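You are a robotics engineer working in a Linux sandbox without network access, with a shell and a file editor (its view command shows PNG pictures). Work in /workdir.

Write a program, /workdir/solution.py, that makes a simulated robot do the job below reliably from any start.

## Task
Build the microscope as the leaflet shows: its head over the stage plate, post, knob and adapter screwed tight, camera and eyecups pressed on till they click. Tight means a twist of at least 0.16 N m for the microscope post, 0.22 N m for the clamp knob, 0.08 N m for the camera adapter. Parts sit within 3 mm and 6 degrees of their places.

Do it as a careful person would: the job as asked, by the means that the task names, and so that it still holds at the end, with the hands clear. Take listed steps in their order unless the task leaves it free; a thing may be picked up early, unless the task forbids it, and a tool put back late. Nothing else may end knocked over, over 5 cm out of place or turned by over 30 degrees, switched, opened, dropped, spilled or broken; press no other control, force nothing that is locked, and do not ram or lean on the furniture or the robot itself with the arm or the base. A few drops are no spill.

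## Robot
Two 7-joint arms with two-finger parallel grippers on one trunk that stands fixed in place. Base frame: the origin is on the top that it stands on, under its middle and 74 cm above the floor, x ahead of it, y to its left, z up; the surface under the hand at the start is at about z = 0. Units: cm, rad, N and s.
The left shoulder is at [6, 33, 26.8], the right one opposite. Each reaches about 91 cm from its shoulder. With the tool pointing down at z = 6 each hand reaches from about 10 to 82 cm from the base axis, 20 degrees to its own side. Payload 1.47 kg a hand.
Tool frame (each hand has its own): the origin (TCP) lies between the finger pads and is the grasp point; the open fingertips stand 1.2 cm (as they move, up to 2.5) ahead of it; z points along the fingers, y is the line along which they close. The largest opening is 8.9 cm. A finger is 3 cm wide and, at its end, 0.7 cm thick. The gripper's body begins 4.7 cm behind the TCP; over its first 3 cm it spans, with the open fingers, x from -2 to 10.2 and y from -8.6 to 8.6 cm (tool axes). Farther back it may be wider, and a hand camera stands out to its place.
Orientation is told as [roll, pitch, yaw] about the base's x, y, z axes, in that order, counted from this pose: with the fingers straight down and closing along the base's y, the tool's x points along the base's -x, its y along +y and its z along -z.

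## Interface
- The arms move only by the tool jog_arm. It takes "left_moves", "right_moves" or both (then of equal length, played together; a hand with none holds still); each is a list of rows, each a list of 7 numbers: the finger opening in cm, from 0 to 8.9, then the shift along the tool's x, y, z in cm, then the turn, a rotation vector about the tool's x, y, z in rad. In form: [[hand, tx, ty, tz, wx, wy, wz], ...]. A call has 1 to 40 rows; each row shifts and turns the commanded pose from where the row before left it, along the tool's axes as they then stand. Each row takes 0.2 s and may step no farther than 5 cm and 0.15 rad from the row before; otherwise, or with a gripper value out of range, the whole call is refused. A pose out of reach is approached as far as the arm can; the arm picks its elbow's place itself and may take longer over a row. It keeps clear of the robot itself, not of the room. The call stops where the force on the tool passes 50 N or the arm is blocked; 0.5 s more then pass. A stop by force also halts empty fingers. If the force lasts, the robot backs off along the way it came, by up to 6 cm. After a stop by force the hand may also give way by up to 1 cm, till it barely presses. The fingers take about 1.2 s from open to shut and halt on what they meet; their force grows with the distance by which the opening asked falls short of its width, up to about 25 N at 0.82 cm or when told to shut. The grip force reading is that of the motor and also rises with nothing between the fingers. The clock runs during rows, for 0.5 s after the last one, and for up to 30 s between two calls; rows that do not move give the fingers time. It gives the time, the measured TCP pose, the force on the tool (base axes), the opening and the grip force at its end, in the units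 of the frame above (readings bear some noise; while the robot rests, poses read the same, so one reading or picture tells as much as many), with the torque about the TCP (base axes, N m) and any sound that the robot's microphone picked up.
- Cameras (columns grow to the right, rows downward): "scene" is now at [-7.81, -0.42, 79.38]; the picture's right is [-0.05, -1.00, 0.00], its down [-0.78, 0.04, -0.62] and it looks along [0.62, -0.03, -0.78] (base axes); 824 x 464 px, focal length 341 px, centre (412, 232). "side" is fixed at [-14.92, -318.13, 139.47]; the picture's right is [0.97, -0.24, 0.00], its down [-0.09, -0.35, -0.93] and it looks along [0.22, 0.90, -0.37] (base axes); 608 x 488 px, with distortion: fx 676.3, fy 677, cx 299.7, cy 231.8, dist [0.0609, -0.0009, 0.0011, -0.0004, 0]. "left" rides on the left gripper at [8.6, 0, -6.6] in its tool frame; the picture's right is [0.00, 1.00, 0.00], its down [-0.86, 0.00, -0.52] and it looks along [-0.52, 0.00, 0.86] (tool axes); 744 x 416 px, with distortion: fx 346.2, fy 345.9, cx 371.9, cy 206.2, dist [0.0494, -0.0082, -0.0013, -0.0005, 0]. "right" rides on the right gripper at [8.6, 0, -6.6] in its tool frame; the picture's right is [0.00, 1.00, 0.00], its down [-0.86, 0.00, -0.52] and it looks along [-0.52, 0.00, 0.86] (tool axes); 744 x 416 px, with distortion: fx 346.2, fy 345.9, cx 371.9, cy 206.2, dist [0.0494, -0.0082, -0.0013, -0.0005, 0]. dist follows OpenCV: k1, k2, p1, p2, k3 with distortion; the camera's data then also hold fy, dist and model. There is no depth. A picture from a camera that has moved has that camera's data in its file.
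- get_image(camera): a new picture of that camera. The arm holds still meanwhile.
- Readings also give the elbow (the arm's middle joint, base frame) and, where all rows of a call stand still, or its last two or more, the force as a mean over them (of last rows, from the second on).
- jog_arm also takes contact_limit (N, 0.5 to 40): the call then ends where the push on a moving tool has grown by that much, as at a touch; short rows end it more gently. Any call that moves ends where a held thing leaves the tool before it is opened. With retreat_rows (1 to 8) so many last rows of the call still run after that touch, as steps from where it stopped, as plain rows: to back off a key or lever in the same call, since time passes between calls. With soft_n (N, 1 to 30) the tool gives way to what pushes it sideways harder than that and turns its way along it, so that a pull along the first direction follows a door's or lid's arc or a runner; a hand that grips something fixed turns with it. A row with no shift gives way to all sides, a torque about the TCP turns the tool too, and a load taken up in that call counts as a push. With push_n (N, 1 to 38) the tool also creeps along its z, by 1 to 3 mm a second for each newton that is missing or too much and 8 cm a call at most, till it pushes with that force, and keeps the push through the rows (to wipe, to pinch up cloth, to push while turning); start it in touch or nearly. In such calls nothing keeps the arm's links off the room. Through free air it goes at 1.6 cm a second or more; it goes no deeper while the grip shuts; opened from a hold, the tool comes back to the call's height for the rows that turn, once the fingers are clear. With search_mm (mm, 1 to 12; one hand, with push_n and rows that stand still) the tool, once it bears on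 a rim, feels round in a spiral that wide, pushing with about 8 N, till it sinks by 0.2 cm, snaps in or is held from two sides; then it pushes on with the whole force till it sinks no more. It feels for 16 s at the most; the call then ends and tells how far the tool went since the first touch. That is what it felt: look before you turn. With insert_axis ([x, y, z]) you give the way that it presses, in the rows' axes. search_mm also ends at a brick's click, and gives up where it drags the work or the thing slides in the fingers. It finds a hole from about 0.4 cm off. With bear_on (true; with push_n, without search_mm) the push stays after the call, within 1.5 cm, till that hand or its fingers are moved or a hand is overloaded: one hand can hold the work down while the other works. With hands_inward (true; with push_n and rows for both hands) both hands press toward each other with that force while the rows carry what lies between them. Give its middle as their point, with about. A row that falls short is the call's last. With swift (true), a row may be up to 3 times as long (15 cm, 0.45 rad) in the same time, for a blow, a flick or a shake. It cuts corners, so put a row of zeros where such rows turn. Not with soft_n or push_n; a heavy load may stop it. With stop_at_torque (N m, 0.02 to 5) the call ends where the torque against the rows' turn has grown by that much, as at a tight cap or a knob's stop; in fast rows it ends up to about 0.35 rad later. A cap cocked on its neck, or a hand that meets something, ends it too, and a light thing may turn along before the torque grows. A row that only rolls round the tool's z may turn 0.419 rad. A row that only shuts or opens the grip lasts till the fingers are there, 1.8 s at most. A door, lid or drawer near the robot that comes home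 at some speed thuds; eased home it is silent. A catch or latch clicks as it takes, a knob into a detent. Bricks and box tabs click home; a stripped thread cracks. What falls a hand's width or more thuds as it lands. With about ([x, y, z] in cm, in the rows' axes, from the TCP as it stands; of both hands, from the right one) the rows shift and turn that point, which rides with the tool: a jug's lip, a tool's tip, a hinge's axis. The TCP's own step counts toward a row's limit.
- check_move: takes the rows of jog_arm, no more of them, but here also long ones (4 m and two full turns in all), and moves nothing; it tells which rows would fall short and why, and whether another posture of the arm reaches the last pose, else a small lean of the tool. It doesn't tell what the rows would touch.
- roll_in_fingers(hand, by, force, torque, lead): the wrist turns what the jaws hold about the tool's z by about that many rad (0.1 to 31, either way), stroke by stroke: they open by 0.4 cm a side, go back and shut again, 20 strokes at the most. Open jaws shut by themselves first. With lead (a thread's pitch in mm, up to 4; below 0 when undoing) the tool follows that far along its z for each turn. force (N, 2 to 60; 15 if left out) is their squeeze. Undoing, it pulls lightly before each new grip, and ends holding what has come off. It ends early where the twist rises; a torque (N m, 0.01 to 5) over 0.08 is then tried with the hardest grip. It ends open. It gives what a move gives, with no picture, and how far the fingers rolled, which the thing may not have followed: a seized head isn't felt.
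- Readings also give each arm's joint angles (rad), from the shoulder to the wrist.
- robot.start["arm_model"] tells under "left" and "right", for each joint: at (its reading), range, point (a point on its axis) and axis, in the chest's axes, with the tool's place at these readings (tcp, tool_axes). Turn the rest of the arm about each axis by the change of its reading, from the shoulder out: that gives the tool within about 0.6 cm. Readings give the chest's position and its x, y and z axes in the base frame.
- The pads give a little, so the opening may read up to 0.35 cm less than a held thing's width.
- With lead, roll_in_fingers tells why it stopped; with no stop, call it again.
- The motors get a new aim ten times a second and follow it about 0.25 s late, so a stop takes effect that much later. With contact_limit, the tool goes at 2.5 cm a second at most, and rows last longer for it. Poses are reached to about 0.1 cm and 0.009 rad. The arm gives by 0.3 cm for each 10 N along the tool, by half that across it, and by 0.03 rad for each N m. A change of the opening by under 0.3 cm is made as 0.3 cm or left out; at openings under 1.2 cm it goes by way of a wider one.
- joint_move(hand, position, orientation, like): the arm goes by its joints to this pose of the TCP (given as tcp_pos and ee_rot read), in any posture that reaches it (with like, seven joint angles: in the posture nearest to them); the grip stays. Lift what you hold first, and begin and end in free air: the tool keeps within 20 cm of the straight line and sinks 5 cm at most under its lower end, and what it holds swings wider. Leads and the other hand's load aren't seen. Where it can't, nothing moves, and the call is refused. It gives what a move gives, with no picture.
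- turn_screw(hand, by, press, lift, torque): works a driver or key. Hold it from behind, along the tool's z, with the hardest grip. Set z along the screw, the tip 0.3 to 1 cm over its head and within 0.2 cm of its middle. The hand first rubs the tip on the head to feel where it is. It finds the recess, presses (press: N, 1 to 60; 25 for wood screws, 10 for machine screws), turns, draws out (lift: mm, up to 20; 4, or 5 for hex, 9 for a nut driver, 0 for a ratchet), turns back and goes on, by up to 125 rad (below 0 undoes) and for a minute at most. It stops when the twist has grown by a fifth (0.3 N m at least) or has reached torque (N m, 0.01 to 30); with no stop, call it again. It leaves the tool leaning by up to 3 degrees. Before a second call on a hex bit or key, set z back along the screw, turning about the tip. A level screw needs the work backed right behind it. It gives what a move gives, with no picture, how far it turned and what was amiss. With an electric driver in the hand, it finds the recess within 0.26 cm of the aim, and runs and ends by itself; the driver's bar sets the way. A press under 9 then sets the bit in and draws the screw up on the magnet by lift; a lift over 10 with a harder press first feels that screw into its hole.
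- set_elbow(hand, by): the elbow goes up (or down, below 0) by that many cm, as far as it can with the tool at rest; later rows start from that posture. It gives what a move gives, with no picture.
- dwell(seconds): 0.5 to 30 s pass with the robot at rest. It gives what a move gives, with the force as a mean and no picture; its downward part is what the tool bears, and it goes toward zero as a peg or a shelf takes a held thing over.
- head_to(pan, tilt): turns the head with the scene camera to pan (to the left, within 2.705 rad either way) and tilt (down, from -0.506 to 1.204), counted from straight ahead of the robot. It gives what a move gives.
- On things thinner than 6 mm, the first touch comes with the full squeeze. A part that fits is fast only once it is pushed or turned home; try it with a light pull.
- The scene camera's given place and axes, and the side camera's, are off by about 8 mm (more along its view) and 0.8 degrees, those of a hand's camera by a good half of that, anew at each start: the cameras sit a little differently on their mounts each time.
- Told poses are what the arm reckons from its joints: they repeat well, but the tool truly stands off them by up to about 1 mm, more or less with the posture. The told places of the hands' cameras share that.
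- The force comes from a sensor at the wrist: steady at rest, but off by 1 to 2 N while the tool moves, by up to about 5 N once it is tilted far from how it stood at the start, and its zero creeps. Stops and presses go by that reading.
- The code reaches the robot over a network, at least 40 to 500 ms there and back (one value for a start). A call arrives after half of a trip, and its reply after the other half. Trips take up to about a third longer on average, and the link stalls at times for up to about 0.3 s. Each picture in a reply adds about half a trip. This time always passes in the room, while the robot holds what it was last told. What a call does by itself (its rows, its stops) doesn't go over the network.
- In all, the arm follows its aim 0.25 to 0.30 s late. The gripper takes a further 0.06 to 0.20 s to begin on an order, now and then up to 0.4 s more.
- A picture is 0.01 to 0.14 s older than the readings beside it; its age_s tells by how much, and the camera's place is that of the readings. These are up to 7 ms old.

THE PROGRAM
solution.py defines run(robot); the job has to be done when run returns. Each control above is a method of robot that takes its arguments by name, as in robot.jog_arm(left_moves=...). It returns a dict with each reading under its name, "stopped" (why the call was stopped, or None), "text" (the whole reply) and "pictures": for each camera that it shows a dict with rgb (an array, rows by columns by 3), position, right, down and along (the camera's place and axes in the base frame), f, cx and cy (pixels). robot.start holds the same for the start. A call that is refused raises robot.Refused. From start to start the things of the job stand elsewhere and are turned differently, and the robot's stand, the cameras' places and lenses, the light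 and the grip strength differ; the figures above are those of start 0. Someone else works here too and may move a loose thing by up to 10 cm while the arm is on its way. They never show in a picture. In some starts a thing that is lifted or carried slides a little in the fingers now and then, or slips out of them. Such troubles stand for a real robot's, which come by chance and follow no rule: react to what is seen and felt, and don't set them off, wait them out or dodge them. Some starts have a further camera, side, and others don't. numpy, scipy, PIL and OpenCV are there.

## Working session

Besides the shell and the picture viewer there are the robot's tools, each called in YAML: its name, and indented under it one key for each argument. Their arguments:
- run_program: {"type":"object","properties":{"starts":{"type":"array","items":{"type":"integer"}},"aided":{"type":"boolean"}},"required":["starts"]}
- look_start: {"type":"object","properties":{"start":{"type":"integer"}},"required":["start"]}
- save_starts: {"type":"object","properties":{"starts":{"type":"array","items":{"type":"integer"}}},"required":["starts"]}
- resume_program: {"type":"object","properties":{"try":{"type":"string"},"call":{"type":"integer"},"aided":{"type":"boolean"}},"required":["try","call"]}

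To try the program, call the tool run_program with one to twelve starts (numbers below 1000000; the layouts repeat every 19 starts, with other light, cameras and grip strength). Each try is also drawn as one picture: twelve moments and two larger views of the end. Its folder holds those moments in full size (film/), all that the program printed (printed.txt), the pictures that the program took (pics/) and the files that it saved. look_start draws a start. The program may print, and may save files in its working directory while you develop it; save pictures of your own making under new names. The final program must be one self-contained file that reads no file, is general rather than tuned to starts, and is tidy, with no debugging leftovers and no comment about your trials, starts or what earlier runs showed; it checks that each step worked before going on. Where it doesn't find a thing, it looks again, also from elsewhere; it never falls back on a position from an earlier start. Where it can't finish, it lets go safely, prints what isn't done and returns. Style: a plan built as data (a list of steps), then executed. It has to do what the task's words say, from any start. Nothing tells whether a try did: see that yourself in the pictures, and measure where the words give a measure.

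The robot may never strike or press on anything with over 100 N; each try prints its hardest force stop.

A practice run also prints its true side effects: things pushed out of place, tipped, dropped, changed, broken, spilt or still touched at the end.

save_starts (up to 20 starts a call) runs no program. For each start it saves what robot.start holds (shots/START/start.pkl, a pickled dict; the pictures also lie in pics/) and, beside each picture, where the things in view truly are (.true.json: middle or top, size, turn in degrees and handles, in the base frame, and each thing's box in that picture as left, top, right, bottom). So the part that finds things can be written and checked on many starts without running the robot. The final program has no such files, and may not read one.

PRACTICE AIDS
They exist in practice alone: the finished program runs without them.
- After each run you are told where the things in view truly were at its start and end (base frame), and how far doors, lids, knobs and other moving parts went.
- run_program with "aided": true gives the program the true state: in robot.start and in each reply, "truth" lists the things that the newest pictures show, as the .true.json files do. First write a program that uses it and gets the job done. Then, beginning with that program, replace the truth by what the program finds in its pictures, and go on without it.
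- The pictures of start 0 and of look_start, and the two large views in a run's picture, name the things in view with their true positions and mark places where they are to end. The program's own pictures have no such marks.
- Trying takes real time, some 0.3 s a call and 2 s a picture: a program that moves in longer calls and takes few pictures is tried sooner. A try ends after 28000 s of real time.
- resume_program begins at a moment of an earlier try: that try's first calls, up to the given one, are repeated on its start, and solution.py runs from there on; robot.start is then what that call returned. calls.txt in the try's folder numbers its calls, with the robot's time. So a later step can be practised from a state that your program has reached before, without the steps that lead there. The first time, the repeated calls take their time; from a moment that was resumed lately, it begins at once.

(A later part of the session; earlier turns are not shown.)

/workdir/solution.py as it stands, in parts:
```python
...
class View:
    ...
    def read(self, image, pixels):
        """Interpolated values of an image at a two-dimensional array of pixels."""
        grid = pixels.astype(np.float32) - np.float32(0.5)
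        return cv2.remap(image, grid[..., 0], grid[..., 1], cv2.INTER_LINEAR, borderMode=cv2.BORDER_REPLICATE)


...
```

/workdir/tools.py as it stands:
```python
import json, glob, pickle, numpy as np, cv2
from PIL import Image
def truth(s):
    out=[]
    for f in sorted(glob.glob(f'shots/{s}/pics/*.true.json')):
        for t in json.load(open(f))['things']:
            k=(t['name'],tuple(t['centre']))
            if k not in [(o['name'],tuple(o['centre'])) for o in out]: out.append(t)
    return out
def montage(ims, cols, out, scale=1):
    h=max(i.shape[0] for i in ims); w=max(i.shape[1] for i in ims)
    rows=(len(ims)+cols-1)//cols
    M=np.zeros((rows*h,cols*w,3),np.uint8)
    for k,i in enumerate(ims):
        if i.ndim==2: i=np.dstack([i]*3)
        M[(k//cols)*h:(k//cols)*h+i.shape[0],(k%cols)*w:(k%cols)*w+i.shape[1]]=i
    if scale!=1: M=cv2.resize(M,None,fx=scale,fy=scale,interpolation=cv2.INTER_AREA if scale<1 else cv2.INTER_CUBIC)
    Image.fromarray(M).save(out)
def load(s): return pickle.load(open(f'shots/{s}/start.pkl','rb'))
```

```bash
cd /workdir && cat src/g_grips.py src/b_parts.py
```

```text
# ---------------------------------------------------------------- grips

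SPREADS = (1.4, 0.8)
APPROACH = 7.0
LIFT = 5.0
REGRIP_COST = 2.5
GIVE = {'eyecup': 1.7}


@dataclass(frozen=True, eq=False)
class Grip:
    """The tool's pose in a part's frame, the part's width there, and how little the grip is liked.

    `roll` is the turn about the part's own axis that the closing fingers will take out.
    """
    T: np.ndarray
    width: float
    cost: float
    roll: float = 0.0

    @property
    def held(self):
        return turned(-Z * self.roll) @ self.T

    @property
    def axial(self):
        return self.T[2, 2] < -0.999


def pinch(width, lean, corner, x, z, cost=0.0, frame=np.eye(4)):
    """The two grips, camera ahead and behind, whose fingers lean from the z axis of a frame in the part by `lean`.

    They close along the frame's y. The point of the fingertips' edge that is `corner` off its middle (above 0: the
    upper side) lies at x and z.
    """
    T = frame @ pose((x, 0, z), spin(Y * lean) @ TOOL_DOWN) @ pose((-corner, 0, -fingertip(width)))
    return [Grip(T @ turned(Z * flip), width, cost) for flip in (0, PI)]


def round_grips(width, tip, low, leans, liked=0.0):
    """Grips on a round part from straight above, tips at height `tip`, and leaning, their low corner at `low`."""
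    return [pinch(width, 0, 0, 0, tip, liked)[0],
            *(grip for lean in leans for grip in pinch(width, lean, -1.5, max(0.25, 1.4 - 1.7 * lean), low, 0.3 + lean))]


def lamp_grips():
    """From above on the head and slanted on the foot, for the socket; the others free a lamp from a tight place."""
    grips = pinch(1.8, 0, 0, 1.9, 5.2, 1.0)
    for side in (turned(Z * PI / 2), turned(-Z * PI / 2)):
        for lean, z in ((0.5, 2.5), (0.65, 2.8), (0.8, 3.1), (0.95, 3.3)):
            grips += pinch(1.17, lean, 1.5, -0.42, z, 1.5 * abs(lean - 0.8), side)
        for x, shallow in ((-0.42, 1.0), (-0.15, 2.0), (0.18, 4.0)):
            for lean, corner, z, cost in ((1.0, 1.5, 1.6, 1), (1.3, 1.5, 3.3, 0), (1.3, 1.5, 1.8, 1), (PI / 2, 0, 2.1, 0),
                                          (PI / 2, 0, 3.3, 0.5), (PI / 2, 0, 0.3, 1), (1.85, -1.5, 0.6, 0),
                                          (1.85, -1.5, 1.9, 0.5), (2.2, -1.5, 0.9, 0.5), (2.2, -1.5, 2.2, 1)):
                grips += pinch(1.17, lean, corner, x, z, shallow + cost, side)
        for roll in (-0.35, 0.35):
            for lean, corner, z in ((1.3, 1.5, 3.3), (PI / 2, 0, 1.7), (1.85, -1.5, 0.6)):
                grips += [Grip(turned(Z * roll) @ grip.T, 1.5, 4.0, roll) for grip in pinch(1.5, lean, corner, -0.42, z, 0, side)]
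        for lean, corner, z in ((1.2, 1.5, 7.0), (PI / 2, 0, 6.0), (1.95, -1.5, 5.0)):
            grips += pinch(3.35, lean, corner, -0.45, z, 4.0, pose(X * 1.42) @ side)
    along_head = unit((0.63, 0, -0.77))
    for up in (Y, -Y):
        head = pose((1.61, 0, 6.66), np.c_[np.cross(along_head, up), along_head, up])
        for outward in (0, 0.7):
            for z, cost in ((-0.55, 3.0), (-0.3, 5.0)):
                grips += pinch(2.58, 0, 0, outward * up[1], z, cost, head)
    return grips


def focus_arm_grips():
    """Across the focus knobs, from the collar to the block's front, across the block's top, and across the collar."""
    grips = pinch(3.8, 0, 0, 3.25, 5.05, 3.0)
    for lean in (0, -0.3, 0.3, -0.6, 0.6):
        sin, cos, cost = math.sin(lean), math.cos(lean), 2 * abs(lean)
        grips += pinch(7.26, lean, 0, 3.25 - 1.5 * sin, 3.3 - 1.5 * cos, cost)
        grips += pinch(6.82, lean, 0, -1.3 * sin, 4.3 - 1.3 * cos, 1.0 + cost, pose(X * 1.45, spin(Z * PI / 2)))
    return grips + pinch(3.94, 0, 0, -0.3, 3.0, 3.0) + pinch(3.94, -0.5, 0, 0.1, 3.3, 3.0)


GRIPS = {
    'stage plate': [pinch(5.8, 0, 0, 0, 0.38)[0], *pinch(5.8, 0.2, -1.5, 1.2, 0.12, 2.0)],
    'lamp': lamp_grips(),
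    'post': [pinch(2.49, 0, 0, 0, 13.6)[0],
             *(grip for lean in (0.75, 0.9, 1.05, 1.2) for deep, cost in ((1.4, 0), (1.05, 1.0))
               for grip in pinch(2.49, lean, 1.5, -deep, 10.5, cost + abs(lean - 0.9)))],
    'sleeve': [pinch(3.34, 0, 0, 0, 8.0, 1.0)[0],
               *(grip for lean in (0.65, 0.8, 1.0, 1.2)
                 for grip in pinch(3.34, lean, 0, -1.3 * math.sin(lean), 8.6 - 1.3 * math.cos(lean), lean))],
    'focus arm': focus_arm_grips(),
    'knob': round_grips(3.56, 0.4, 0.15, (0.25, 0.5, 0.8)),
    'head': [grip for lean in (0, -0.25, -0.5) for grip in pinch(5.8, lean, 0, -0.6, 5.4, 2 * abs(lean))],
    'adapter': round_grips(3.4, 0.6, 0.3, (0.25, 0.5, 0.8)),
    'camera': round_grips(3.94, 0.7, 0.4, (0.25, 0.5, 0.8)),
    'eyepiece': round_grips(3.08, 2.1, 2.0, (0.5, 0.65, 0.8, 0.95, 1.1), 1.0),
    'eyecup': round_grips(3.44, 0.2, 0.15, (0.5, 0.65, 0.8, 0.95, 1.1), 1.0),
}


def alike(kind, T):
    """The poses in which a part looks the same as at T."""
    return np.array([T @ turned(Z * yaw) for yaw in (np.arange(24) * PI / 12 if kind in ROUND else [0.0])])


def backed(tools, distance):
    return tools @ pose((0, 0, -distance))


@dataclass
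class Access:
    """For each of several tool poses: its cost, the opening to come and go with, and the postures short of it."""
    cost: np.ndarray
    opening: np.ndarray
    open_joints: np.ndarray
    shut_joints: np.ndarray


def access(bench, hands, tools, width, lead, but):
    """How each hand gets at tool poses: with open fingers along the tool, and with a part along the vector `lead`."""
    def least_room(poses, opening):
        return bench.gripper_room(np.concatenate(poses), opening, but).reshape(len(poses), -1).min(0)

    openings = np.minimum(width + np.array(SPREADS), WIDE_OPEN)
    index = np.flatnonzero(tools[:, 2, 2] < 0.1)
    index = index[least_room([tools[index]], width) > -0.06] if len(index) else index
    opening = np.zeros(len(tools))
    results = [Access(np.full(len(tools), np.inf), opening, *np.zeros((2, len(tools), 7))) for _ in hands]
    if len(index):
        near = tools[index]
        opened = np.array([least_room([backed(near, d) for d in (0, 1, 2.2, 4, APPROACH)], o) for o in openings])
        shut = least_room([shifted(near, s * lead) for s in np.linspace(0, 1, 3 + int(np.linalg.norm(lead) / 2.5))], width)
        ends = np.minimum(least_room([backed(near, APPROACH)], openings[0]), least_room([shifted(near, lead)], width))
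        squeeze = np.where(opened > 0.03, 1.5 * ramp(opened, 0.8, 0.03) + np.array([[0], [0.7]]), np.inf)
        tight = squeeze.min(0) + 2 * ramp(shut, 0.1, -0.06) + ramp(ends, 2, 0.7)
        opening[index] = openings[squeeze.argmin(0)]
        free = np.isfinite(tight) & (shut > -0.06) & (ends > 0.7)
        index, tight = index[free], tight[free]
    for hand, result in zip(hands, results) if len(index) else ():
        joints, cost = bench.postures(hand, tools[index])
        result.open_joints[index], open_cost = bench.postures(hand, backed(tools[index], APPROACH), joints)
        result.shut_joints[index], shut_cost = bench.postures(hand, shifted(tools[index], lead), joints)
        result.cost[index] = tight + np.max([cost, open_cost, shut_cost], 0)
    return results


def grip_costs(bench, kind, poses, lead, grips, but):
    """The cost of holding a part at each of the poses, as an array over grips, hands and poses."""
    variants = np.concatenate([alike(kind, T) for T in poses])
    costs, widths = np.zeros((len(grips), 2, len(poses))), np.array([grip.width for grip in grips])
    for width in np.unique(widths):
        same = np.flatnonzero(widths == width)
        results = access(bench, bench.hands, np.concatenate([variants @ grips[i].T for i in same]), width, lead, but)
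        for h, result in enumerate(results):
            costs[same, h] = result.cost.reshape(len(same), len(poses), -1).min(-1)
    return costs + np.array([grip.cost / 2 for grip in grips])[:, None, None]


def free_poses(bench, thing, spot_count=12):
    """Poses on level ground, with room around them, at which a part can be put down; and how cramped each is."""
    kind, mat, base = thing.kind, bench.one('mat'), bench.one('base')
    solids = bench.solids([thing, mat, base]) + base.solids()[1:]
    spots = apply(mat.T, [(x, y, 0) for x in np.arange(-16.5, 13, 1.5) for y in np.arange(-45, 46, 1.5)])[:, :2]
    around = spots[:, None] + 2.9 * np.array([(1, 1), (1, -1), (-1, 1), (-1, -1)])
    spots = np.c_[spots, bench.ground(spots)][np.ptp(bench.ground(around), axis=1) == 0]
    room = clearance(solids, (spots + 0.3 * Z)[:, None], np.zeros(1), 9.0)
    worth, poses = np.where(room > 3, room - 0.08 * np.linalg.norm(spots[:, :2] - (50, 0), axis=1), -np.inf), []
    while spot_count and np.isfinite(worth).any():
        spot, spot_count = spots[worth.argmax()], spot_count - 1
        worth[np.linalg.norm(spots - spot, axis=1) < 6] = -np.inf
        poses += [pose(spot) @ turned(Z * yaw) @ rest for rest in staging_rests(kind)
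                  for yaw in ([0.0] if kind in ROUND and abs(rest[2, 2]) > 0.9 else np.arange(12) * PI / 6)]
    poses = np.reshape([T for T in poses if kind in ROUND or T[2, :3] @ thing.T[2, :3] > -0.5], (-1, 4, 4))
    balls = model_balls(kind)
    footprints = carried(balls, poses)[..., :2]
    heights = np.concatenate([bench.ground(footprints + 0.9 * np.array(d)) for d in ((1, 1), (-1, -1))], 1)
    room = clearance(solids, carried(balls, poses), balls[:, 3], 5.0)
    fits = (np.ptp(heights, axis=1) == 0) & (room > 0.9)
    return poses[fits], 2 * ramp(room[fits], 5, 0.9)


@dataclass
class Leg:
    """A leg of a part's way: the hand and grip that take it, and the pose that it is brought to, in a seat or free."""
    cost: float
    thing: Thing
    hand: Hand = None
    grip: Grip = None
    T: np.ndarray = None
    in_seat: bool = False


def way_out(thing):
    """The straight way on which a part is lifted from where it is."""
    return thing.T[:3, 2] * (thing.sunk + 1.5) if thing.sunk else LIFT * Z


def taking_costs(bench, thing, but=()):
    grips = GRIPS[thing.kind]
    failures = np.array([[thing.failed.count((hand, grip)) for hand in bench.hands] for grip in grips])
    return grip_costs(bench, thing.kind, [thing.T], way_out(thing), grips, [thing, *but])[..., 0] + failures ** 2


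def best_leg(bench, thing, costs, poses, seat_count):
    """The leg of least cost, from an array over grips, hands and poses; the first poses are those in the seat."""
    grip, hand, index = np.unravel_index(costs.argmin(), costs.shape)
    return Leg(costs.min(), thing, bench.hands[hand], GRIPS[thing.kind][grip], poses[index], index < seat_count)


def leg_to_a_stop(bench, thing, leaving=None, seat_stops=()):
    """The first leg of the best way on which a part is put down for new grips.

    `leaving` holds the cost of each grip and hand at the seat; without it, the way ends at the first stop.
    """
    grips, taking = GRIPS[thing.kind], taking_costs(bench, thing)
    poses, cramped = free_poses(bench, thing)
    poses, cramped = [*seat_stops, *poses], np.r_[np.ones(len(seat_stops)), cramped] + REGRIP_COST
    if not np.isfinite(taking).any() or not poses:
        return Leg(np.inf, thing)
    liked = [i for i, grip in enumerate(grips) if leaving is not None and grip.cost <= 1 and grip.T[2, 2] < -0.5]
    used = sorted({*np.argsort(taking.min(1))[:5], *liked})
    there = np.full((*taking.shape, len(poses)), np.inf)
    there[used] = grip_costs(bench, thing.kind, poses, LIFT * Z, [grips[i] for i in used], [thing])
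    onward, exits = there + cramped, leaving
    for _ in range(0 if leaving is None else 3):
        onward = there + cramped + (there + exits[..., None]).min((0, 1))
        exits = np.minimum(leaving, onward.min(-1))
    return best_leg(bench, thing, taking[..., None] + onward, poses, len(seat_stops))


def leg_to_hold(bench, things, axial):
    """The best hand and grip for holding one of the things where it is."""
    legs = []
    for thing in things:
        costs = taking_costs(bench, thing)
        costs[[axial and not grip.axial for grip in GRIPS[thing.kind]]] = np.inf
        legs.append(best_leg(bench, thing, costs[..., None], [thing.T], 1))
    return min(legs, key=lambda leg: leg.cost)


def leg_to_make_room(bench, things):
    """The best leg that moves aside a loose part which hinders the fingers at the things; its cost is net of the gain."""
    hindered = min(20.0, *(taking_costs(bench, thing).min() for thing in things))
    legs = [Leg(np.inf, things[0])]
    for thing in things if hindered > 5 else ():
        for other in bench.loose():
            if other is not thing and np.linalg.norm(other.middle() - thing.middle()) < 17:
                gain = hindered - taking_costs(bench, thing, [other]).min()
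                if gain > 3:
                    legs.append(leg_to_a_stop(bench, other))
                    legs[-1].cost -= gain + REGRIP_COST
    return min(legs, key=lambda leg: leg.cost)


def next_leg(bench, things, goal, lead, axial):
    """The next leg in bringing one of the things to a seat; with `axial`, the last grip must lie along its axis."""
    kind = things[0].kind
    leaving = grip_costs(bench, kind, [goal], lead, GRIPS[kind], things)[..., 0]
    leaving[[axial and not grip.axial for grip in GRIPS[kind]]] = np.inf
    legs = [best_leg(bench, thing, (taking_costs(bench, thing) + leaving)[..., None], [goal], 1) for thing in things]
    if min(leg.cost for leg in legs) > 7:
        clearing = leg_to_make_room(bench, things)
        if clearing.cost < 0:
            return clearing
        seat_stops = [goal @ turned(Z * k * PI / 2) for k in (1, 2, 3) if kind == 'lamp']
        legs += [leg_to_a_stop(bench, thing, leaving, seat_stops) for thing in things]
    return min(legs, key=lambda leg: leg.cost)

# ---------------------------------------------------------------- the kit

MAT_TOP, MAT_HALF = 0.7, np.array([14.5, 32.0])
GRAZE = 0.12  # the mat counts as this much thinner, so that fingertips may come down on it
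BASE_TOP, STUD_X, STAGE_X, SOCKET_Y = 1.6, -7.8, 0.6, 6.4
BRIDGE = pose((3.37, 0, 7.36), spin(Y * PI / 4))
TUBE_Y, TUBE_END = 3.1, 4.87
HOLDERS = ((10.6, -21.5), (10.6, -26.8))
EASEL_FACE = pose((9.2, 0, 0), spin(-Y * 0.47))


def socket(x, y, z):
    return [block('black', (x - a, x + a), (y - b, y + b), (z, z + 1.4)) for a, b in ((0.75, 1.02), (1.02, 0.75))]


# Each model stands on its own z = 0, the way up that it has in the finished microscope.
MODELS = {
    'mat': [block('green', (-14.5, 14.5), (-32, 32), (0, MAT_TOP - GRAZE), 1.0)],
    'fixtures': [*(s for x, y in HOLDERS for s in socket(x, y, MAT_TOP)),
                 *(block('black', (x - 0.45, x + 0.45), (11.3, 15.0), (MAT_TOP, 1.15)) for x in (-6.0, 6.1)),
                 *(block('black', (x - 0.45, x + 0.45), (y, y + 0.5), (MAT_TOP, 1.9))
                   for x in (-6.0, 6.1) for y in (11.3, 14.5))],
    'leaflet': [block('white', (-0.2, 0), (-21, 21), (0, 29.7), T=EASEL_FACE)],
    'base': [block('white', (-11, 11), (-8.5, 8.5), (0, BASE_TOP), 2.25),
             rod('metal', (STUD_X, 0, BASE_TOP), (STUD_X, 0, BASE_TOP + 1.15), 0.45),
             rod('white', (STAGE_X, 0, BASE_TOP), (STAGE_X, 0, BASE_TOP + 0.3), 3.45, 3.05),
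             *socket(STAGE_X, SOCKET_Y, BASE_TOP), *socket(STAGE_X, -SOCKET_Y, BASE_TOP)],
    'stage plate': [rod('black', 0, 0.8, 2.9)],
    'lamp': [block('black', (-0.585, 0.585), (-0.585, 0.585), (0, 3.4)),
             *bend('metal', (0, 3.4, 0.31), (0, 5.9, 0.31), (0.24, 6.6, 0.31), (0.62, 7.15, 0.31), (1.28, 7.09, 0.31)),
             *bend('blue', (1.18, 7.2, 0.51), (1.49, 6.81, 0.88), (2.42, 5.67, 0.88))],
    'post': [rod('metal', 0, 16.65, 1.245), rod('metal', 16.65, 18.05, 0.35)],
    'sleeve': [rod('black', 0, 11.0, 1.67, 1.33)],
    'focus arm': [rod('white', 0, 6.0, 1.97, 1.34), block('white', (1.6, 4.88), (-1.9, 1.9), (0, 6.0)),
                  *(rod('black', (3.25, s * 2.2, 3.3), (3.25, s * 3.63, 3.3), 1.6) for s in (-1, 1)),
                  rod('white', (8.42, 0, 0), (8.42, 0, 1.8), 3.39, 2.68)],
    'knob': [rod('red', 0, 1.82, 1.78)],
    'head': [rod('black', 0, 4.0, 2.51), block('white', (-3.4, 3.4), (-2.9, 2.9), (4.0, 8.8), 0.5),
             rod('metal', 8.8, 9.6, 1.08), rod('black', 9.6, 9.61, 0.78),
             block('white', (-1.8, 1.8), (-4.8, 4.8), (-1.5, 1.5), 0.8, T=BRIDGE),
             *(rod('black', *apply(BRIDGE, [(0, y, 1.5), (0, y, TUBE_END)]), 1.52, 1.18) for y in (-TUBE_Y, TUBE_Y))],
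    'adapter': [rod('metal', 0, 2.9, 1.7), rod('metal', 2.9, 3.78, 0.92), rod('black', 3.78, 3.79, 0.69)],
    'camera': [rod('blue', 0, 3.68, 1.97), rod('black', 3.68, 3.8, 1.49)],
    'eyepiece': [rod('metal', 0, 1.8, 1.1), rod('black', 1.8, 3.35, 1.54), rod('white', 3.35, 3.7, 1.54),
                 rod('black', 3.7, 4.37, 1.54), rod('black', 4.37, 4.99, 1.24), rod('blue', 4.99, 5.0, 1.0)],
    'eyecup': [rod('black', 0, 1.47, 1.72, 1.33), rod('metal', 1.47, 1.48, 1.72, 1.33)],
}
ROUND = {'stage plate', 'post', 'sleeve', 'knob', 'adapter', 'camera', 'eyepiece', 'eyecup'}


@cache
def hull_points(kind):
    """The corners of a model's solids."""
    return np.vstack([apply(s.T, rim) for s in MODELS[kind] for rim in s.rims()])


@dataclass(eq=False)
class Thing:
    """A thing on the bench with its pose, as last seen.

    `sunk` is how far it must be drawn along its axis to be free, `rolled` how far it has been screwed on;
    `failed` lists the hands and grips that failed on it.
    """
    kind: str
    T: np.ndarray
    built: bool = False
    sunk: float = 0.0
    rolled: float = 0.0
    failed: list = field(default_factory=list)

    def solids(self):
        return [s.moved(self.T) for s in MODELS[self.kind]]

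    def middle(self):
        points = hull_points(self.kind)
        return apply(self.T, (points.min(0) + points.max(0)) / 2)
```

```bash
cd /workdir && python3 build.py rec && python3 -c "import ast;ast.parse(open('solution.py').read())" && cat dev/rec.py && cat build.py
```

```text
import pickle as _pickle, time as _time, traceback as _tb
_REC=[None]; _CHECK={}; _NOTES=[]
np.set_printoptions(precision=2,suppress=True,linewidth=200)
def _fmt(a):
    if isinstance(a,(float,np.floating)): return '%.2f'%a
    return str(a).replace('\n',' / ')
def note(*a):
    _NOTES.append('[%d] '%(len(_REC[0].log)-1)+' '.join(_fmt(x) for x in a))
def rep(tag,hand,goal):
    note(tag,(hand.readings['stopped'] or '')[30:130],(inverse(goal)@hand.T@inverse(hand.grip))[:3,3],hand.reading('wrist_force'),hand.width,hand.sounds)
def checkpoint(job,name):
    ix={id(t):i for i,t in enumerate(job.bench.things)}
    _CHECK[name]=dict(call=len(_REC[0].log)-1,things=[(t.kind,t.T.copy(),t.built,t.sunk,t.rolled) for t in job.bench.things],built={k:ix[id(t)] for k,t in job.bench.built.items()},
        hands=[dict(mount=h.mount,white=h.white,correction=h.correction,opening=h.opening,loose_opening=h.loose_opening,least_width=h.least_width,load_width=h.load_width,grip=h.grip,load=ix.get(id(h.load))) for h in job.hands],readings={k:v for k,v in job.hands[0].readings.items() if k!='pictures'})
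    note('==',name,'t',job.hands[0].readings['t'])
def restore(robot,state,start):
    class R:
        def __getattr__(s,n): return getattr(robot,n)
    r=R(); r.start=start; job=Job(r); job.hands[0].readings.update(state['readings']); b=job.bench
    b.things=[Thing(*t) for t in state['things']]; b.built={k:b.things[i] for k,i in state['built'].items()}; b.set_room(pose(b.one('mat').T[:3,3]))
    for h,d in zip(job.hands,state['hands']):
        h.__dict__.update(d); h.load=None if d['load'] is None else b.things[d['load']]
    return job
class Recorder:
    """dev only: logs every call for offline replay"""
    def __init__(s, robot):
        s._r=robot; s.start=robot.start; s.Refused=robot.Refused; s.log=[('start',{},s._strip(robot.start))]
    def _strip(s,rep):
        rep=dict(rep)
        if rep.get('pictures'): rep['pictures']={c:{k:v for k,v in p.items() if k!='rgb'} for c,p in rep['pictures'].items()}
        return rep
    def __getattr__(s,name):
        f=getattr(s._r,name)
        def call(**k):
            try: rep=f(**k)
            except s._r.Refused as e:
                s.log.append((name,k,str(e))); raise
            s.log.append((name,k,s._strip(rep)))
            if rep.get('heard'): note('HEARD',rep['heard'])
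            if rep.get('stopped') and not any(w in rep['stopped'] for w in ('as was asked','torque asked','it sank')): note('STOP',name,rep['stopped'][:200])
            return rep
        return call
_run=run
def run(robot):
    r=_REC[0]=Recorder(robot)
    try: _run(r)
    except Exception: note(_tb.format_exc()[-500:]); print(_tb.format_exc()[-100:])
    finally:
        _pickle.dump(r.log,open('log.pkl','wb')); _pickle.dump(_CHECK,open('check.pkl','wb')); open('notes.txt','w').write('\n'.join(_NOTES)+'\n'); print('cpu %.0f'%_time.process_time())
import sys,glob
s=''.join(open(f).read()+('\n' if i else '') for i,f in enumerate([]))
parts=[open(f).read().strip('\n') for f in sorted(glob.glob('/workdir/src/*.py'))]
for a in sys.argv[1:]: parts.append(open('/workdir/dev/'+a+'.py').read().strip('\n'))
open('/workdir/solution.py','w').write('\n\n\n'.join(parts)+'\n')
compile(open('/workdir/solution.py').read(),'solution.py','exec')
```

run_program:
  starts: [38,39]
  aided: true

```text
start 38: the program ran to its end; ended at 1356 s after 524 calls; force stops 0; side effects: none; picture: runs/025_start38/film.png
truly, at the start (base frame, cm): stage plate middle [67.4, 12.9, 0.9], turned -157.0 degrees; spot lamp middle [68.2, -27.0, 0.9], turned -13.0 degrees; spot lamp middle [60.7, -39.5, 1.2], turned 28.0 degrees; spacer sleeve middle [59.1, -22.6, 6.2], turned -30.0 degrees; focus arm middle [45.9, -23.5, 3.7], turned 90.0 degrees; microscope head middle [44.5, -36.9, 6.6], turned -65.0 degrees; eyepiece middle [40.3, 10.8, 3.2], turned -22.0 degrees; eyepiece middle [46.2, 10.5, 3.2], turned 128.0 degrees; microscope post middle [51.3, 5.1, 2.4], turned 90.0 degrees; clamp knob middle [68.4, 24.2, 1.0], turned 25.0 degrees; eyecup middle [54.7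, 11.5, 1.5], turned 90.0 degrees; eyecup middle [60.2, 12.1, 1.5], turned 13.0 degrees; camera adapter middle [48.1, 18.5, 2.6], turned -3.0 degrees; microscope camera middle [52.1, 30.3, 1.9], turned 86.0 degrees; microscope leaflet middle [25.8, -18.7, 13.3], turned 90.0 degrees; microscope base middle [51.5, -8.0, 2.2], turned 90.0 degrees
truly, at the end (base frame, cm): stage plate middle [52.1, -8.0, 2.7], turned 158.0 degrees; spot lamp middle [52.1, -12.9, 6.1], turned 90.0 degrees; spot lamp middle [52.1, -3.0, 6.1], turned -90.0 degrees; spacer sleeve middle [43.7, -8.0, 7.8], turned -60.0 degrees; focus arm middle [48.5, -7.9, 16.3], turned 91.0 degrees; microscope head middle [54.2, -7.9, 17.0], turned 90.0 degrees; eyepiece middle [59.3, -4.8, 22.3], turned 10.0 degrees; eyepiece middle [59.3, -11.0, 22.3], turned 170.0 degrees; microscope post middle [43.7, -8.0, 11.4], turned 88.0 degrees; clamp knob middle [43.7, -8.0, 20.2], turned -53.0 degrees; eyecup middle [61.2, -4.8, 24.2], turned 91.0 degrees; eyecup middle [61.2, -11.0, 24.2], turned 61.0 degrees; camera adapter middle [52.0, -7.8, 21.8], turned -33.0 degrees; microscope camera middle [52.0, -7.8, 24.8], turned 56.0 degrees
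The microscope is built.
cpu 129

start 39: the program ran to its end; ended at 1332 s after 584 calls; force stops 0; side effects: none; picture: runs/025_start39/film.png
truly, at the start (base frame, cm): stage plate middle [42.6, 41.4, 1.1], turned -178.0 degrees; spot lamp middle [70.0, -15.4, 0.8], turned -66.0 degrees; spot lamp middle [56.5, -11.7, 1.5], turned -142.0 degrees; spacer sleeve middle [60.3, -2.1, 6.2], turned -84.0 degrees; focus arm middle [45.9, -3.5, 3.7], turned 90.0 degrees; microscope head middle [43.9, -17.4, 6.6], turned 76.0 degrees; eyepiece middle [41.5, 31.5, 3.2], turned 90.0 degrees; eyepiece middle [48.0, 31.5, 3.2], turned 90.0 degrees; microscope post middle [51.3, 25.1, 2.4], turned 90.0 degrees; clamp knob middle [50.2, 52.4, 1.0], turned -83.0 degrees; eyecup middle [54.7, 31.5, 1.5], turned 90.0 degrees; eyecup middle [62.2, 32.2, 1.5], turned -11.0 degrees; camera adapter middle [60.7, 45.4, 2.3], turned -131.0 degrees; microscope camera middle [69.7, 23.0, 1.9], turned -49.0 degrees; microscope base middle [51.5, 12.0, 2.2], turned 90.0 degrees; work tray middle [51.5, 12.0, 1.1], turned 90.0 degrees
truly, at the end (base frame, cm): stage plate middle [52.0, 11.9, 2.7], turned 137.0 degrees; spot lamp middle [52.0, 16.9, 6.1], turned -90.0 degrees; spot lamp middle [52.0, 7.0, 6.1], turned 90.0 degrees; spacer sleeve middle [43.6, 11.9, 7.8], turned 35.0 degrees; focus arm middle [48.4, 12.0, 16.3], turned 91.0 degrees; microscope head middle [54.2, 12.1, 17.0], turned 90.0 degrees; eyepiece middle [59.3, 15.1, 22.3], turned 23.0 degrees; eyepiece middle [59.3, 8.9, 22.3], turned 114.0 degrees; microscope post middle [43.6, 11.9, 11.4], turned 142.0 degrees; clamp knob middle [43.6, 11.9, 20.2], turned -131.0 degrees;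 eyecup middle [61.2, 15.1, 24.2], turned 91.0 degrees; eyecup middle [61.2, 8.9, 24.2], turned -40.0 degrees; camera adapter middle [52.0, 12.1, 21.8], turned 125.0 degrees; microscope camera middle [52.0, 12.1, 24.8], turned -79.0 degrees
The microscope is built.
cpu 136
```

```bash
cd /workdir && grep -E "==|TROUBLE|STOP|offset|swung|hold|roll|seated|microscope" runs/025_start39/notes.txt | cut -c1-220
```

```text
[35] == stage plate t 56.70
[53] == stage plate hover t 98.00
[63] microscope [[ 0.   -0.01  0.02  0.11 -0.07  0.  ]] 0.60
[63] seated stage plate [ 0.04 -0.06 -0.02] [ 1.17 -0.89  0.  ] 0.62
[63] == left lamp t 111.00
[78] TROUBLE the fingers missed the lamp None ['', '']
[100] == left lamp hover t 193.90
[122] == left lamp hover t 233.60
[133] microscope [[-0.01  0.    0.03  0.15 -0.08 -0.01]] 0.64
[133] seated left lamp [-0.05 -0.01  0.06] [-0.88  3.29  0.69] 0.66
[133] == right lamp t 263.70
[176] == right lamp hover t 335.20
[188] microscope [[-0.13 -0.31 -0.06  0.02 -0.26 -0.49]] 0.54
[188] seated right lamp [-0.05 -0.09  0.03] [-1.01  3.52 -1.17] 0.58
[188] == post t 352.10
[230] == post hover t 433.80
[236] roll 31 18.33 the twist at the wrist rose to the torque asked for 
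[242] microscope [[-0.08 -0.12 -0.02 -0.09 -0.11  0.22]] 0.48
[242] seated post [ 0.06 -0.03 -0.05] [-0.11 -0.12  0.  ] 0.48
[242] == sleeve t 530.70
[260] == sleeve hover t 562.60
[270] microscope [[ 0.1   0.33  0.06  0.   -0.11  0.6 ]] 0.57
[270] seated sleeve [-0.01 -0.05  0.04] [ 0.06 -0.05 -0.  ] 0.75
[270] == focus arm t 580.10
[284] == focus arm hover t 601.20
[294] microscope [[ 0.03 -0.06  0.    0.12 -0.09  0.04]] 0.56
[294] seated focus arm [-0.02 -0.02  0.08] [-0.6   0.88 -0.24] 0.49
[294] == clamp knob t 615.10
[309] == clamp knob hover t 640.20
[314] roll 31 19.02 None 
[315] roll 31 34.56 None 
[316] roll 31 38.17 the twist at the wrist rose to the torque asked for 
[322] microscope [[-0.07  0.09 -0.02 -0.08 -0.13  0.07] /  [-0.05  0.01 -0.    0.41 -0.78 -3.  ]] 0.54
[322] seated clamp knob [ 0.03  0.   -0.04] [ 0.64  0.13 -0.  ] 0.74
[322] == focus arm over the stage t 823.90
[322] offset focus arm over the stage -0.49
[322] hold knob 0.05 left 0
[329] roll -1.00 37.18 None 
[331] hold focus arm 0.37 left 11
[339] swung None [ 1.3 -2.2  0.6]
[341] hold knob 0.05 left 0
[349] roll 31 38.00 the twist at the wrist rose to the torque asked for 
[355] microscope [[ 0.08 -0.03  0.03 -0.03 -0.1  -0.17] /  [-0.02  0.    0.01 -0.06  0.21  0.09]] 0.55
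[355] offset focus arm over the stage 0.02
[355] == head t 891.20
[369] == head hover t 910.80
[379] microscope [[-0.   -0.03 -0.04 -0.02 -0.06 -0.02] /  [-0.   -0.01  0.    0.07 -0.21  0.38]] 0.56
[379] seated head [ 0.04 -0.01 -0.01] [-0.04 -0.2  -0.33] 0.57
[379] == camera adapter t 926.00
[393] == camera adapter hover t 952.00
[398] roll 31 12.86 the twist at the wrist rose to the torque asked for 
[404] microscope [[-0.03 -0.02 -0.03  0.02 -0.1  -0.04] /  [-0.03 -0.02 -0.01  0.06 -0.01  0.24] /  [ 0.03 -0.01 -0.    0.18  0.28 -2.2 ]] 0.52
[404] seated camera adapter [ 0.02 -0.    0.03] [-0.26 -0.49  0.  ] 0.58
[404] == camera t 1027.40
[419] == camera hover t 1050.90
[433] microscope [[-0.   -0.03 -0.01  0.05 -0.13 -0.1 ] /  [-0.01 -0.01 -0.01 -0.07 -0.    0.09] /  [ 0.    0.01 -0.   -0.01  0.   -0.05]] 0.54
[433] seated camera [0.02 0.   0.04] [ 0.26 -0.05 -0.  ] 0.57
[433] == left eyepiece t 1070.00
[449] == left eyepiece hover t 1102.60
[459] microscope [[ 0.02  0.02  0.04  0.09 -0.05  0.08] /  [-0.02  0.   -0.   -0.15 -0.01 -0.23] /  [-0.05  0.01  0.01  0.21 -0.02  0.71]] 0.57
[459] seated left eyepiece [-0.03 -0.04  0.02] [-0.59  0.86 -0.  ] 0.60
[459] == right eyepiece t 1116.50
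[481] == right eyepiece hover t 1157.80
[491] microscope [[-0.11 -0.31  0.03 -0.05  0.06 -0.35] /  [ 0.02  0.01 -0.01  0.2   0.31 -0.27] /  [-0.02  0.03  0.    0.   -0.12 -0.  ]] 0.51
[491] seated right eyepiece [-0.08 -0.    0.04] [-0.43  1.33 -0.  ] 0.48
[491] == head straight t 1172.70
[491] offset head straight -0.22
[491] hold eyepiece 0.58 left 5
[501] swung None [ 0.8 -0.5  2.4]
[507] microscope [[ 0.07  0.31 -0.04  0.06 -0.01  0.34] /  [-0.    0.01  0.01  0.01 -0.24  0.12] /  [-0.04 -0.    0.01 -0.08  0.27  0.03]] 0.56
[507] offset head straight 0.07
[507] == left eyecup t 1199.70
[525] == left eyecup hover t 1232.40
[540] microscope [[-0.13 -0.   -0.    0.02 -0.04  0.1 ] /  [ 0.02 -0.01  0.    0.02 -0.08  0.08] /  [ 0.02  0.    0.01 -0.1   0.11  1.92]] 0.64
[540] seated left eyecup [-0.12 -0.05  0.11] [-0.04 -0.39 -0.  ] 0.49
[540] == right eyecup t 1253.70
[557] == right eyecup hover t 1284.20
[569] microscope [[ 0.02 -0.01 -0.    0.    0.    0.11] /  [ 0.    0.   -0.01  0.05  0.05  0.24] /  [ 0.    0.   -0.01  0.04 -0.28 -0.5 ]] 0.59
[569] seated right eyecup [-0.05 -0.04  0.1 ] [-0.12 -0.38  0.  ] 0.53
[569] == head straight at the end t 1302.40
[569] offset head straight at the end 0.39
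[569] hold eyecup 0.65 left 5
[576] swung None [0.7 0.5 2.5]
[582] microscope [[-0.01  0.03  0.01  0.09 -0.03 -0.09] /  [-0.    0.02 -0.    0.08 -0.15 -0.27] /  [ 0.04  0.06 -0.   -0.05  0.22  0.16]] 0.54
[582] offset head straight at the end 0.02
```

View /workdir/runs/025_start39/film.png

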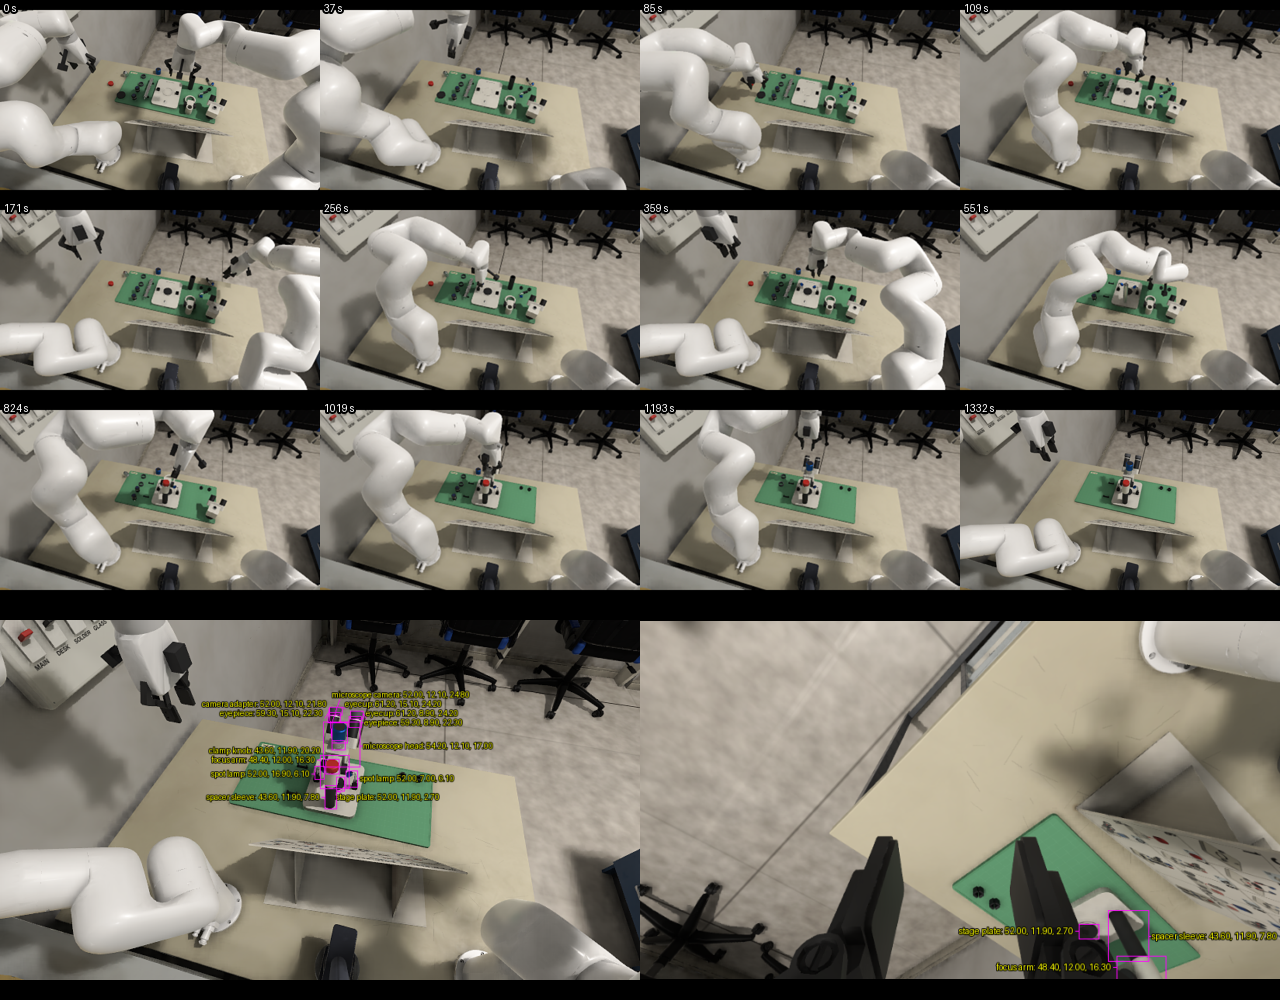

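```bash
cd /workdir && ls runs/025_start39 runs/025_start39/film | head -50; ls runs/025_start39/pics | tail -8; cat dev/env.py | head -60
```

```text
runs/025_start39:
calls.txt
check.pkl
film
film.png
log.pkl
notes.txt
pics
printed.txt
solution.py

runs/025_start39/film:
00_0s.png
01_37s.png
02_85s.png
03_109s.png
04_171s.png
05_256s.png
06_359s.png
07_551s.png
08_824s.png
09_1019s.png
10_1193s.png
11_1332s.png
624_left.json
624_left.png
627_left.json
627_left.png
633_left.json
633_left.png
636_left.json
636_left.png
import sys,glob,os; os.chdir('/workdir'); sys.path.insert(0,'/workdir'); sys.path.insert(0,'/workdir/dev')
from tools import *
for _f in sorted(glob.glob('src/*.py')): exec(compile(open(_f).read(),_f,'exec'))
np.set_printoptions(precision=2,suppress=True,linewidth=200)
def overlay(v,items,size=400,pad=14,centre=None):
    O=[(Outline(v,S,T),T) for S,T in items]; pts=[o.locate(T)[0] for o,T in O if len(o.points)]
    if not pts: return np.zeros((size,size,3),np.uint8)
    at=np.vstack(pts)
    lo=np.maximum(at.min(0)-pad,0).astype(int); hi=np.minimum(at.max(0)+pad,v.size).astype(int); k=size/max(hi-lo)
    im=cv2.resize((255*(v.raw[lo[1]:hi[1],lo[0]:hi[0]]/255.)**0.6).astype(np.uint8),None,fx=k,fy=k,interpolation=cv2.INTER_CUBIC)
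    for p in at: cv2.circle(im,tuple((((p-lo)*k-0.5)*16).astype(int)),12,(255,40,0),-1,cv2.LINE_AA,4)
    return im
def rundir(run):
    a=str(run).split('_'); return glob.glob(f'/workdir/runs/{int(a[0]):03d}_start'+(a[1] if len(a)>1 else '*'))[0]
def getlog(run):
    d=rundir(run); log=pickle.load(open(d+'/log.pkl','rb'))
    files=sorted(f for f in glob.glob(d+'/pics/*.png') if not os.path.basename(f).startswith('000_')); files.sort(key=lambda f:int(os.path.basename(f).split('_')[0])); k=0
    k=len(files)-sum(len(r['pictures']) for n,a,r in log[1:] if isinstance(r,dict) and r.get('pictures'))
    class Lazy(dict):
        def __missing__(s,key):
            if key=='rgb': return np.array(Image.open(s['file']).convert('RGB'))
            raise KeyError(key)
    for c,p in list((log[0][2].get('pictures') or {}).items()): log[0][2]['pictures'][c]=Lazy(p,file=f'{d}/pics/000_{c}.png')
    for name,a,rep in log[1:]:
        if isinstance(rep,dict) and rep.get('pictures'):
            for c,p in list(rep['pictures'].items()):
                rep['pictures'][c]=Lazy(p,file=files[k]); assert files[k].endswith(c+'.png'),(files[k],c); k+=1
    return log
def start_of(run): return int(rundir(run).split('start')[-1])
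class Replay:
    class Refused(Exception): pass
    class End(BaseException): pass
    def __init__(s,run,upto=None): s.log=getlog(run); s.start=s.log[0][2]; s.n=0; s.upto=upto or len(s.log)-1
    def __getattr__(s,name):
        def call(**k):
            s.n+=1
            if s.n>s.upto: raise s.End('end')
            nm,a,rep=s.log[s.n]
            if nm!=name: raise s.End(f'diverged at {s.n}: {name} vs {nm}')
            if isinstance(rep,str): raise s.Refused(rep)
            return rep
        return call
def pics_of(log): return [(i,a['camera'],rep['pictures'][a['camera']],rep) for i,(n,a,rep) in enumerate(log) if n=='get_image']

SURVEYS=['6_0']+[f'7_{s}' for s in range(20,31)]+[f'8_{s}' for s in range(32,38)]
NAMES={'stage plate':'stage plate','spot lamp':'lamp','spacer sleeve':'sleeve','focus arm':'focus arm','microscope head':'head','eyepiece':'eyepiece','microscope post':'post','clamp knob':'knob','eyecup':'eyecup','camera adapter':'adapter','microscope camera':'camera','microscope leaflet':'leaflet','microscope base':'base'}
def survey_data(run):
    log=getlog(run); r=Replay(run); readings=dict(r.start); hands={s:Hand(r,s,readings) for s in('left','right')}; views={'left':[],'right':[]}
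    tr=truth(start_of(run)%19); b=[t for t in tr if 'base' in t['name']][0]['centre']
    for i,c,p,rep in pics_of(log)[:14]:
        v=View(p); v.tool=v.told@inverse(CAMERA_MOUNT); v.screens=[s.moved(v.tool) for s in finger_solids(8.9)]; views[c].append(v)
    for c,h in hands.items():
        base,st=calibrate(h,views[c][:3],pose((b[0]+1,b[1]-1,0.7)))
        for v in views[c][3:]: v.set_mount(h.mount); v.set_white(h.white)
    return list(hands.values()),views,base,tr

exec(open('dev/rec.py').read().split('class Recorder')[0])
def note(*a): print(*[_fmt(x) for x in a])
def checkpoint(job,name): pass
def job_at(run,name):
```

```bash
cd /workdir && python3 - <<'E'
import pickle
log=pickle.load(open('runs/025_start39/log.pkl','rb'))
for i in (len(log)-1,len(log)-3):
    n,a,r=log[i]; print(i,n,r.keys())
tr=[(i,r['truth']) for i,(n,a,r) in enumerate(log) if isinstance(r,dict) and r.get('truth')]
print(len(tr)); i,t=tr[-1]; print(i); 
for x in t: print(x)
E
```

```text
584 joint_move dict_keys(['stopped', 'text', 't', 'left_tcp_pos', 'left_ee_rot', 'left_wrist_force', 'left_wrist_torque', 'left_grip_width', 'left_gripper_force', 'left_joint angles', 'left_elbow', 'right_tcp_pos', 'right_ee_rot', 'right_wrist_force', 'right_wrist_torque', 'right_grip_width', 'right_gripper_force', 'right_joint angles', 'right_elbow', 'chest position', 'chest axes', 'head pan, tilt', 'hardest press of base, trunk or arm so far', 'truth', 'pictures'])
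582 get_image dict_keys(['stopped', 'text', 'taken', 'truth', 'pictures'])
583
584
{'name': 'stage plate', 'centre': [52.0, 11.9, 2.7], 'size': [5.8, 5.8, 0.8], 'yaw': 137.0, 'tilt': 0, 'foot_top_z': [2.3, 3.1]}
{'name': 'spot lamp', 'centre': [52.0, 16.9, 6.1], 'size': [3.8, 1.8, 7.6], 'yaw': -90.0, 'tilt': 3, 'foot_top_z': [2.2, 10.0]}
{'name': 'spot lamp', 'centre': [52.0, 7.0, 6.1], 'size': [3.8, 1.8, 7.6], 'yaw': 90.0, 'tilt': 3, 'foot_top_z': [2.2, 10.0]}
{'name': 'spacer sleeve', 'centre': [43.6, 11.9, 7.8], 'size': [3.4, 3.2, 11.0], 'yaw': 35.0, 'tilt': 0, 'foot_top_z': [2.3, 13.3]}
{'name': 'focus arm', 'centre': [48.4, 12.0, 16.3], 'size': [7.4, 13.6, 6.0], 'yaw': 91.0, 'tilt': 0, 'foot_top_z': [13.3, 19.3]}
{'name': 'microscope head', 'centre': [54.2, 12.1, 17.0], 'size': [9.6, 11.2, 11.8], 'yaw': 90.0, 'tilt': 0, 'foot_top_z': [11.1, 22.9]}
{'name': 'eyepiece', 'centre': [59.3, 15.1, 22.3], 'size': [3.1, 3.1, 5.0], 'yaw': 23.0, 'tilt': 45, 'foot_top_z': [19.2, 25.5]}
{'name': 'eyepiece', 'centre': [59.3, 8.9, 22.3], 'size': [3.1, 3.1, 5.0], 'yaw': 114.0, 'tilt': 45, 'foot_top_z': [19.1, 25.6]}
{'name': 'microscope post', 'centre': [43.6, 11.9, 11.4], 'size': [2.5, 2.5, 18.1], 'yaw': 142.0, 'tilt': 0, 'foot_top_z': [2.3, 20.4]}
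{'name': 'clamp knob', 'centre': [43.6, 11.9, 20.2], 'size': [3.6, 3.6, 1.9], 'yaw': -131.0, 'tilt': 0, 'foot_top_z': [19.3, 21.2]}
{'name': 'eyecup', 'centre': [61.2, 15.1, 24.2], 'size': [3.5, 3.3, 1.5], 'yaw': 91.0, 'tilt': 45, 'foot_top_z': [22.5, 26.0]}
{'name': 'eyecup', 'centre': [61.2, 8.9, 24.2], 'size': [3.5, 3.3, 1.5], 'yaw': -40.0, 'tilt': 45, 'foot_top_z': [22.0, 26.4]}
{'name': 'camera adapter', 'centre': [52.0, 12.1, 21.8], 'size': [3.4, 3.4, 3.8], 'yaw': 125.0, 'tilt': 0, 'foot_top_z': [19.9, 23.7]}
{'name': 'microscope camera', 'centre': [52.0, 12.1, 24.8], 'size': [4.0, 4.0, 3.8], 'yaw': -79.0, 'tilt': 0, 'foot_top_z': [22.9, 26.7]}
```

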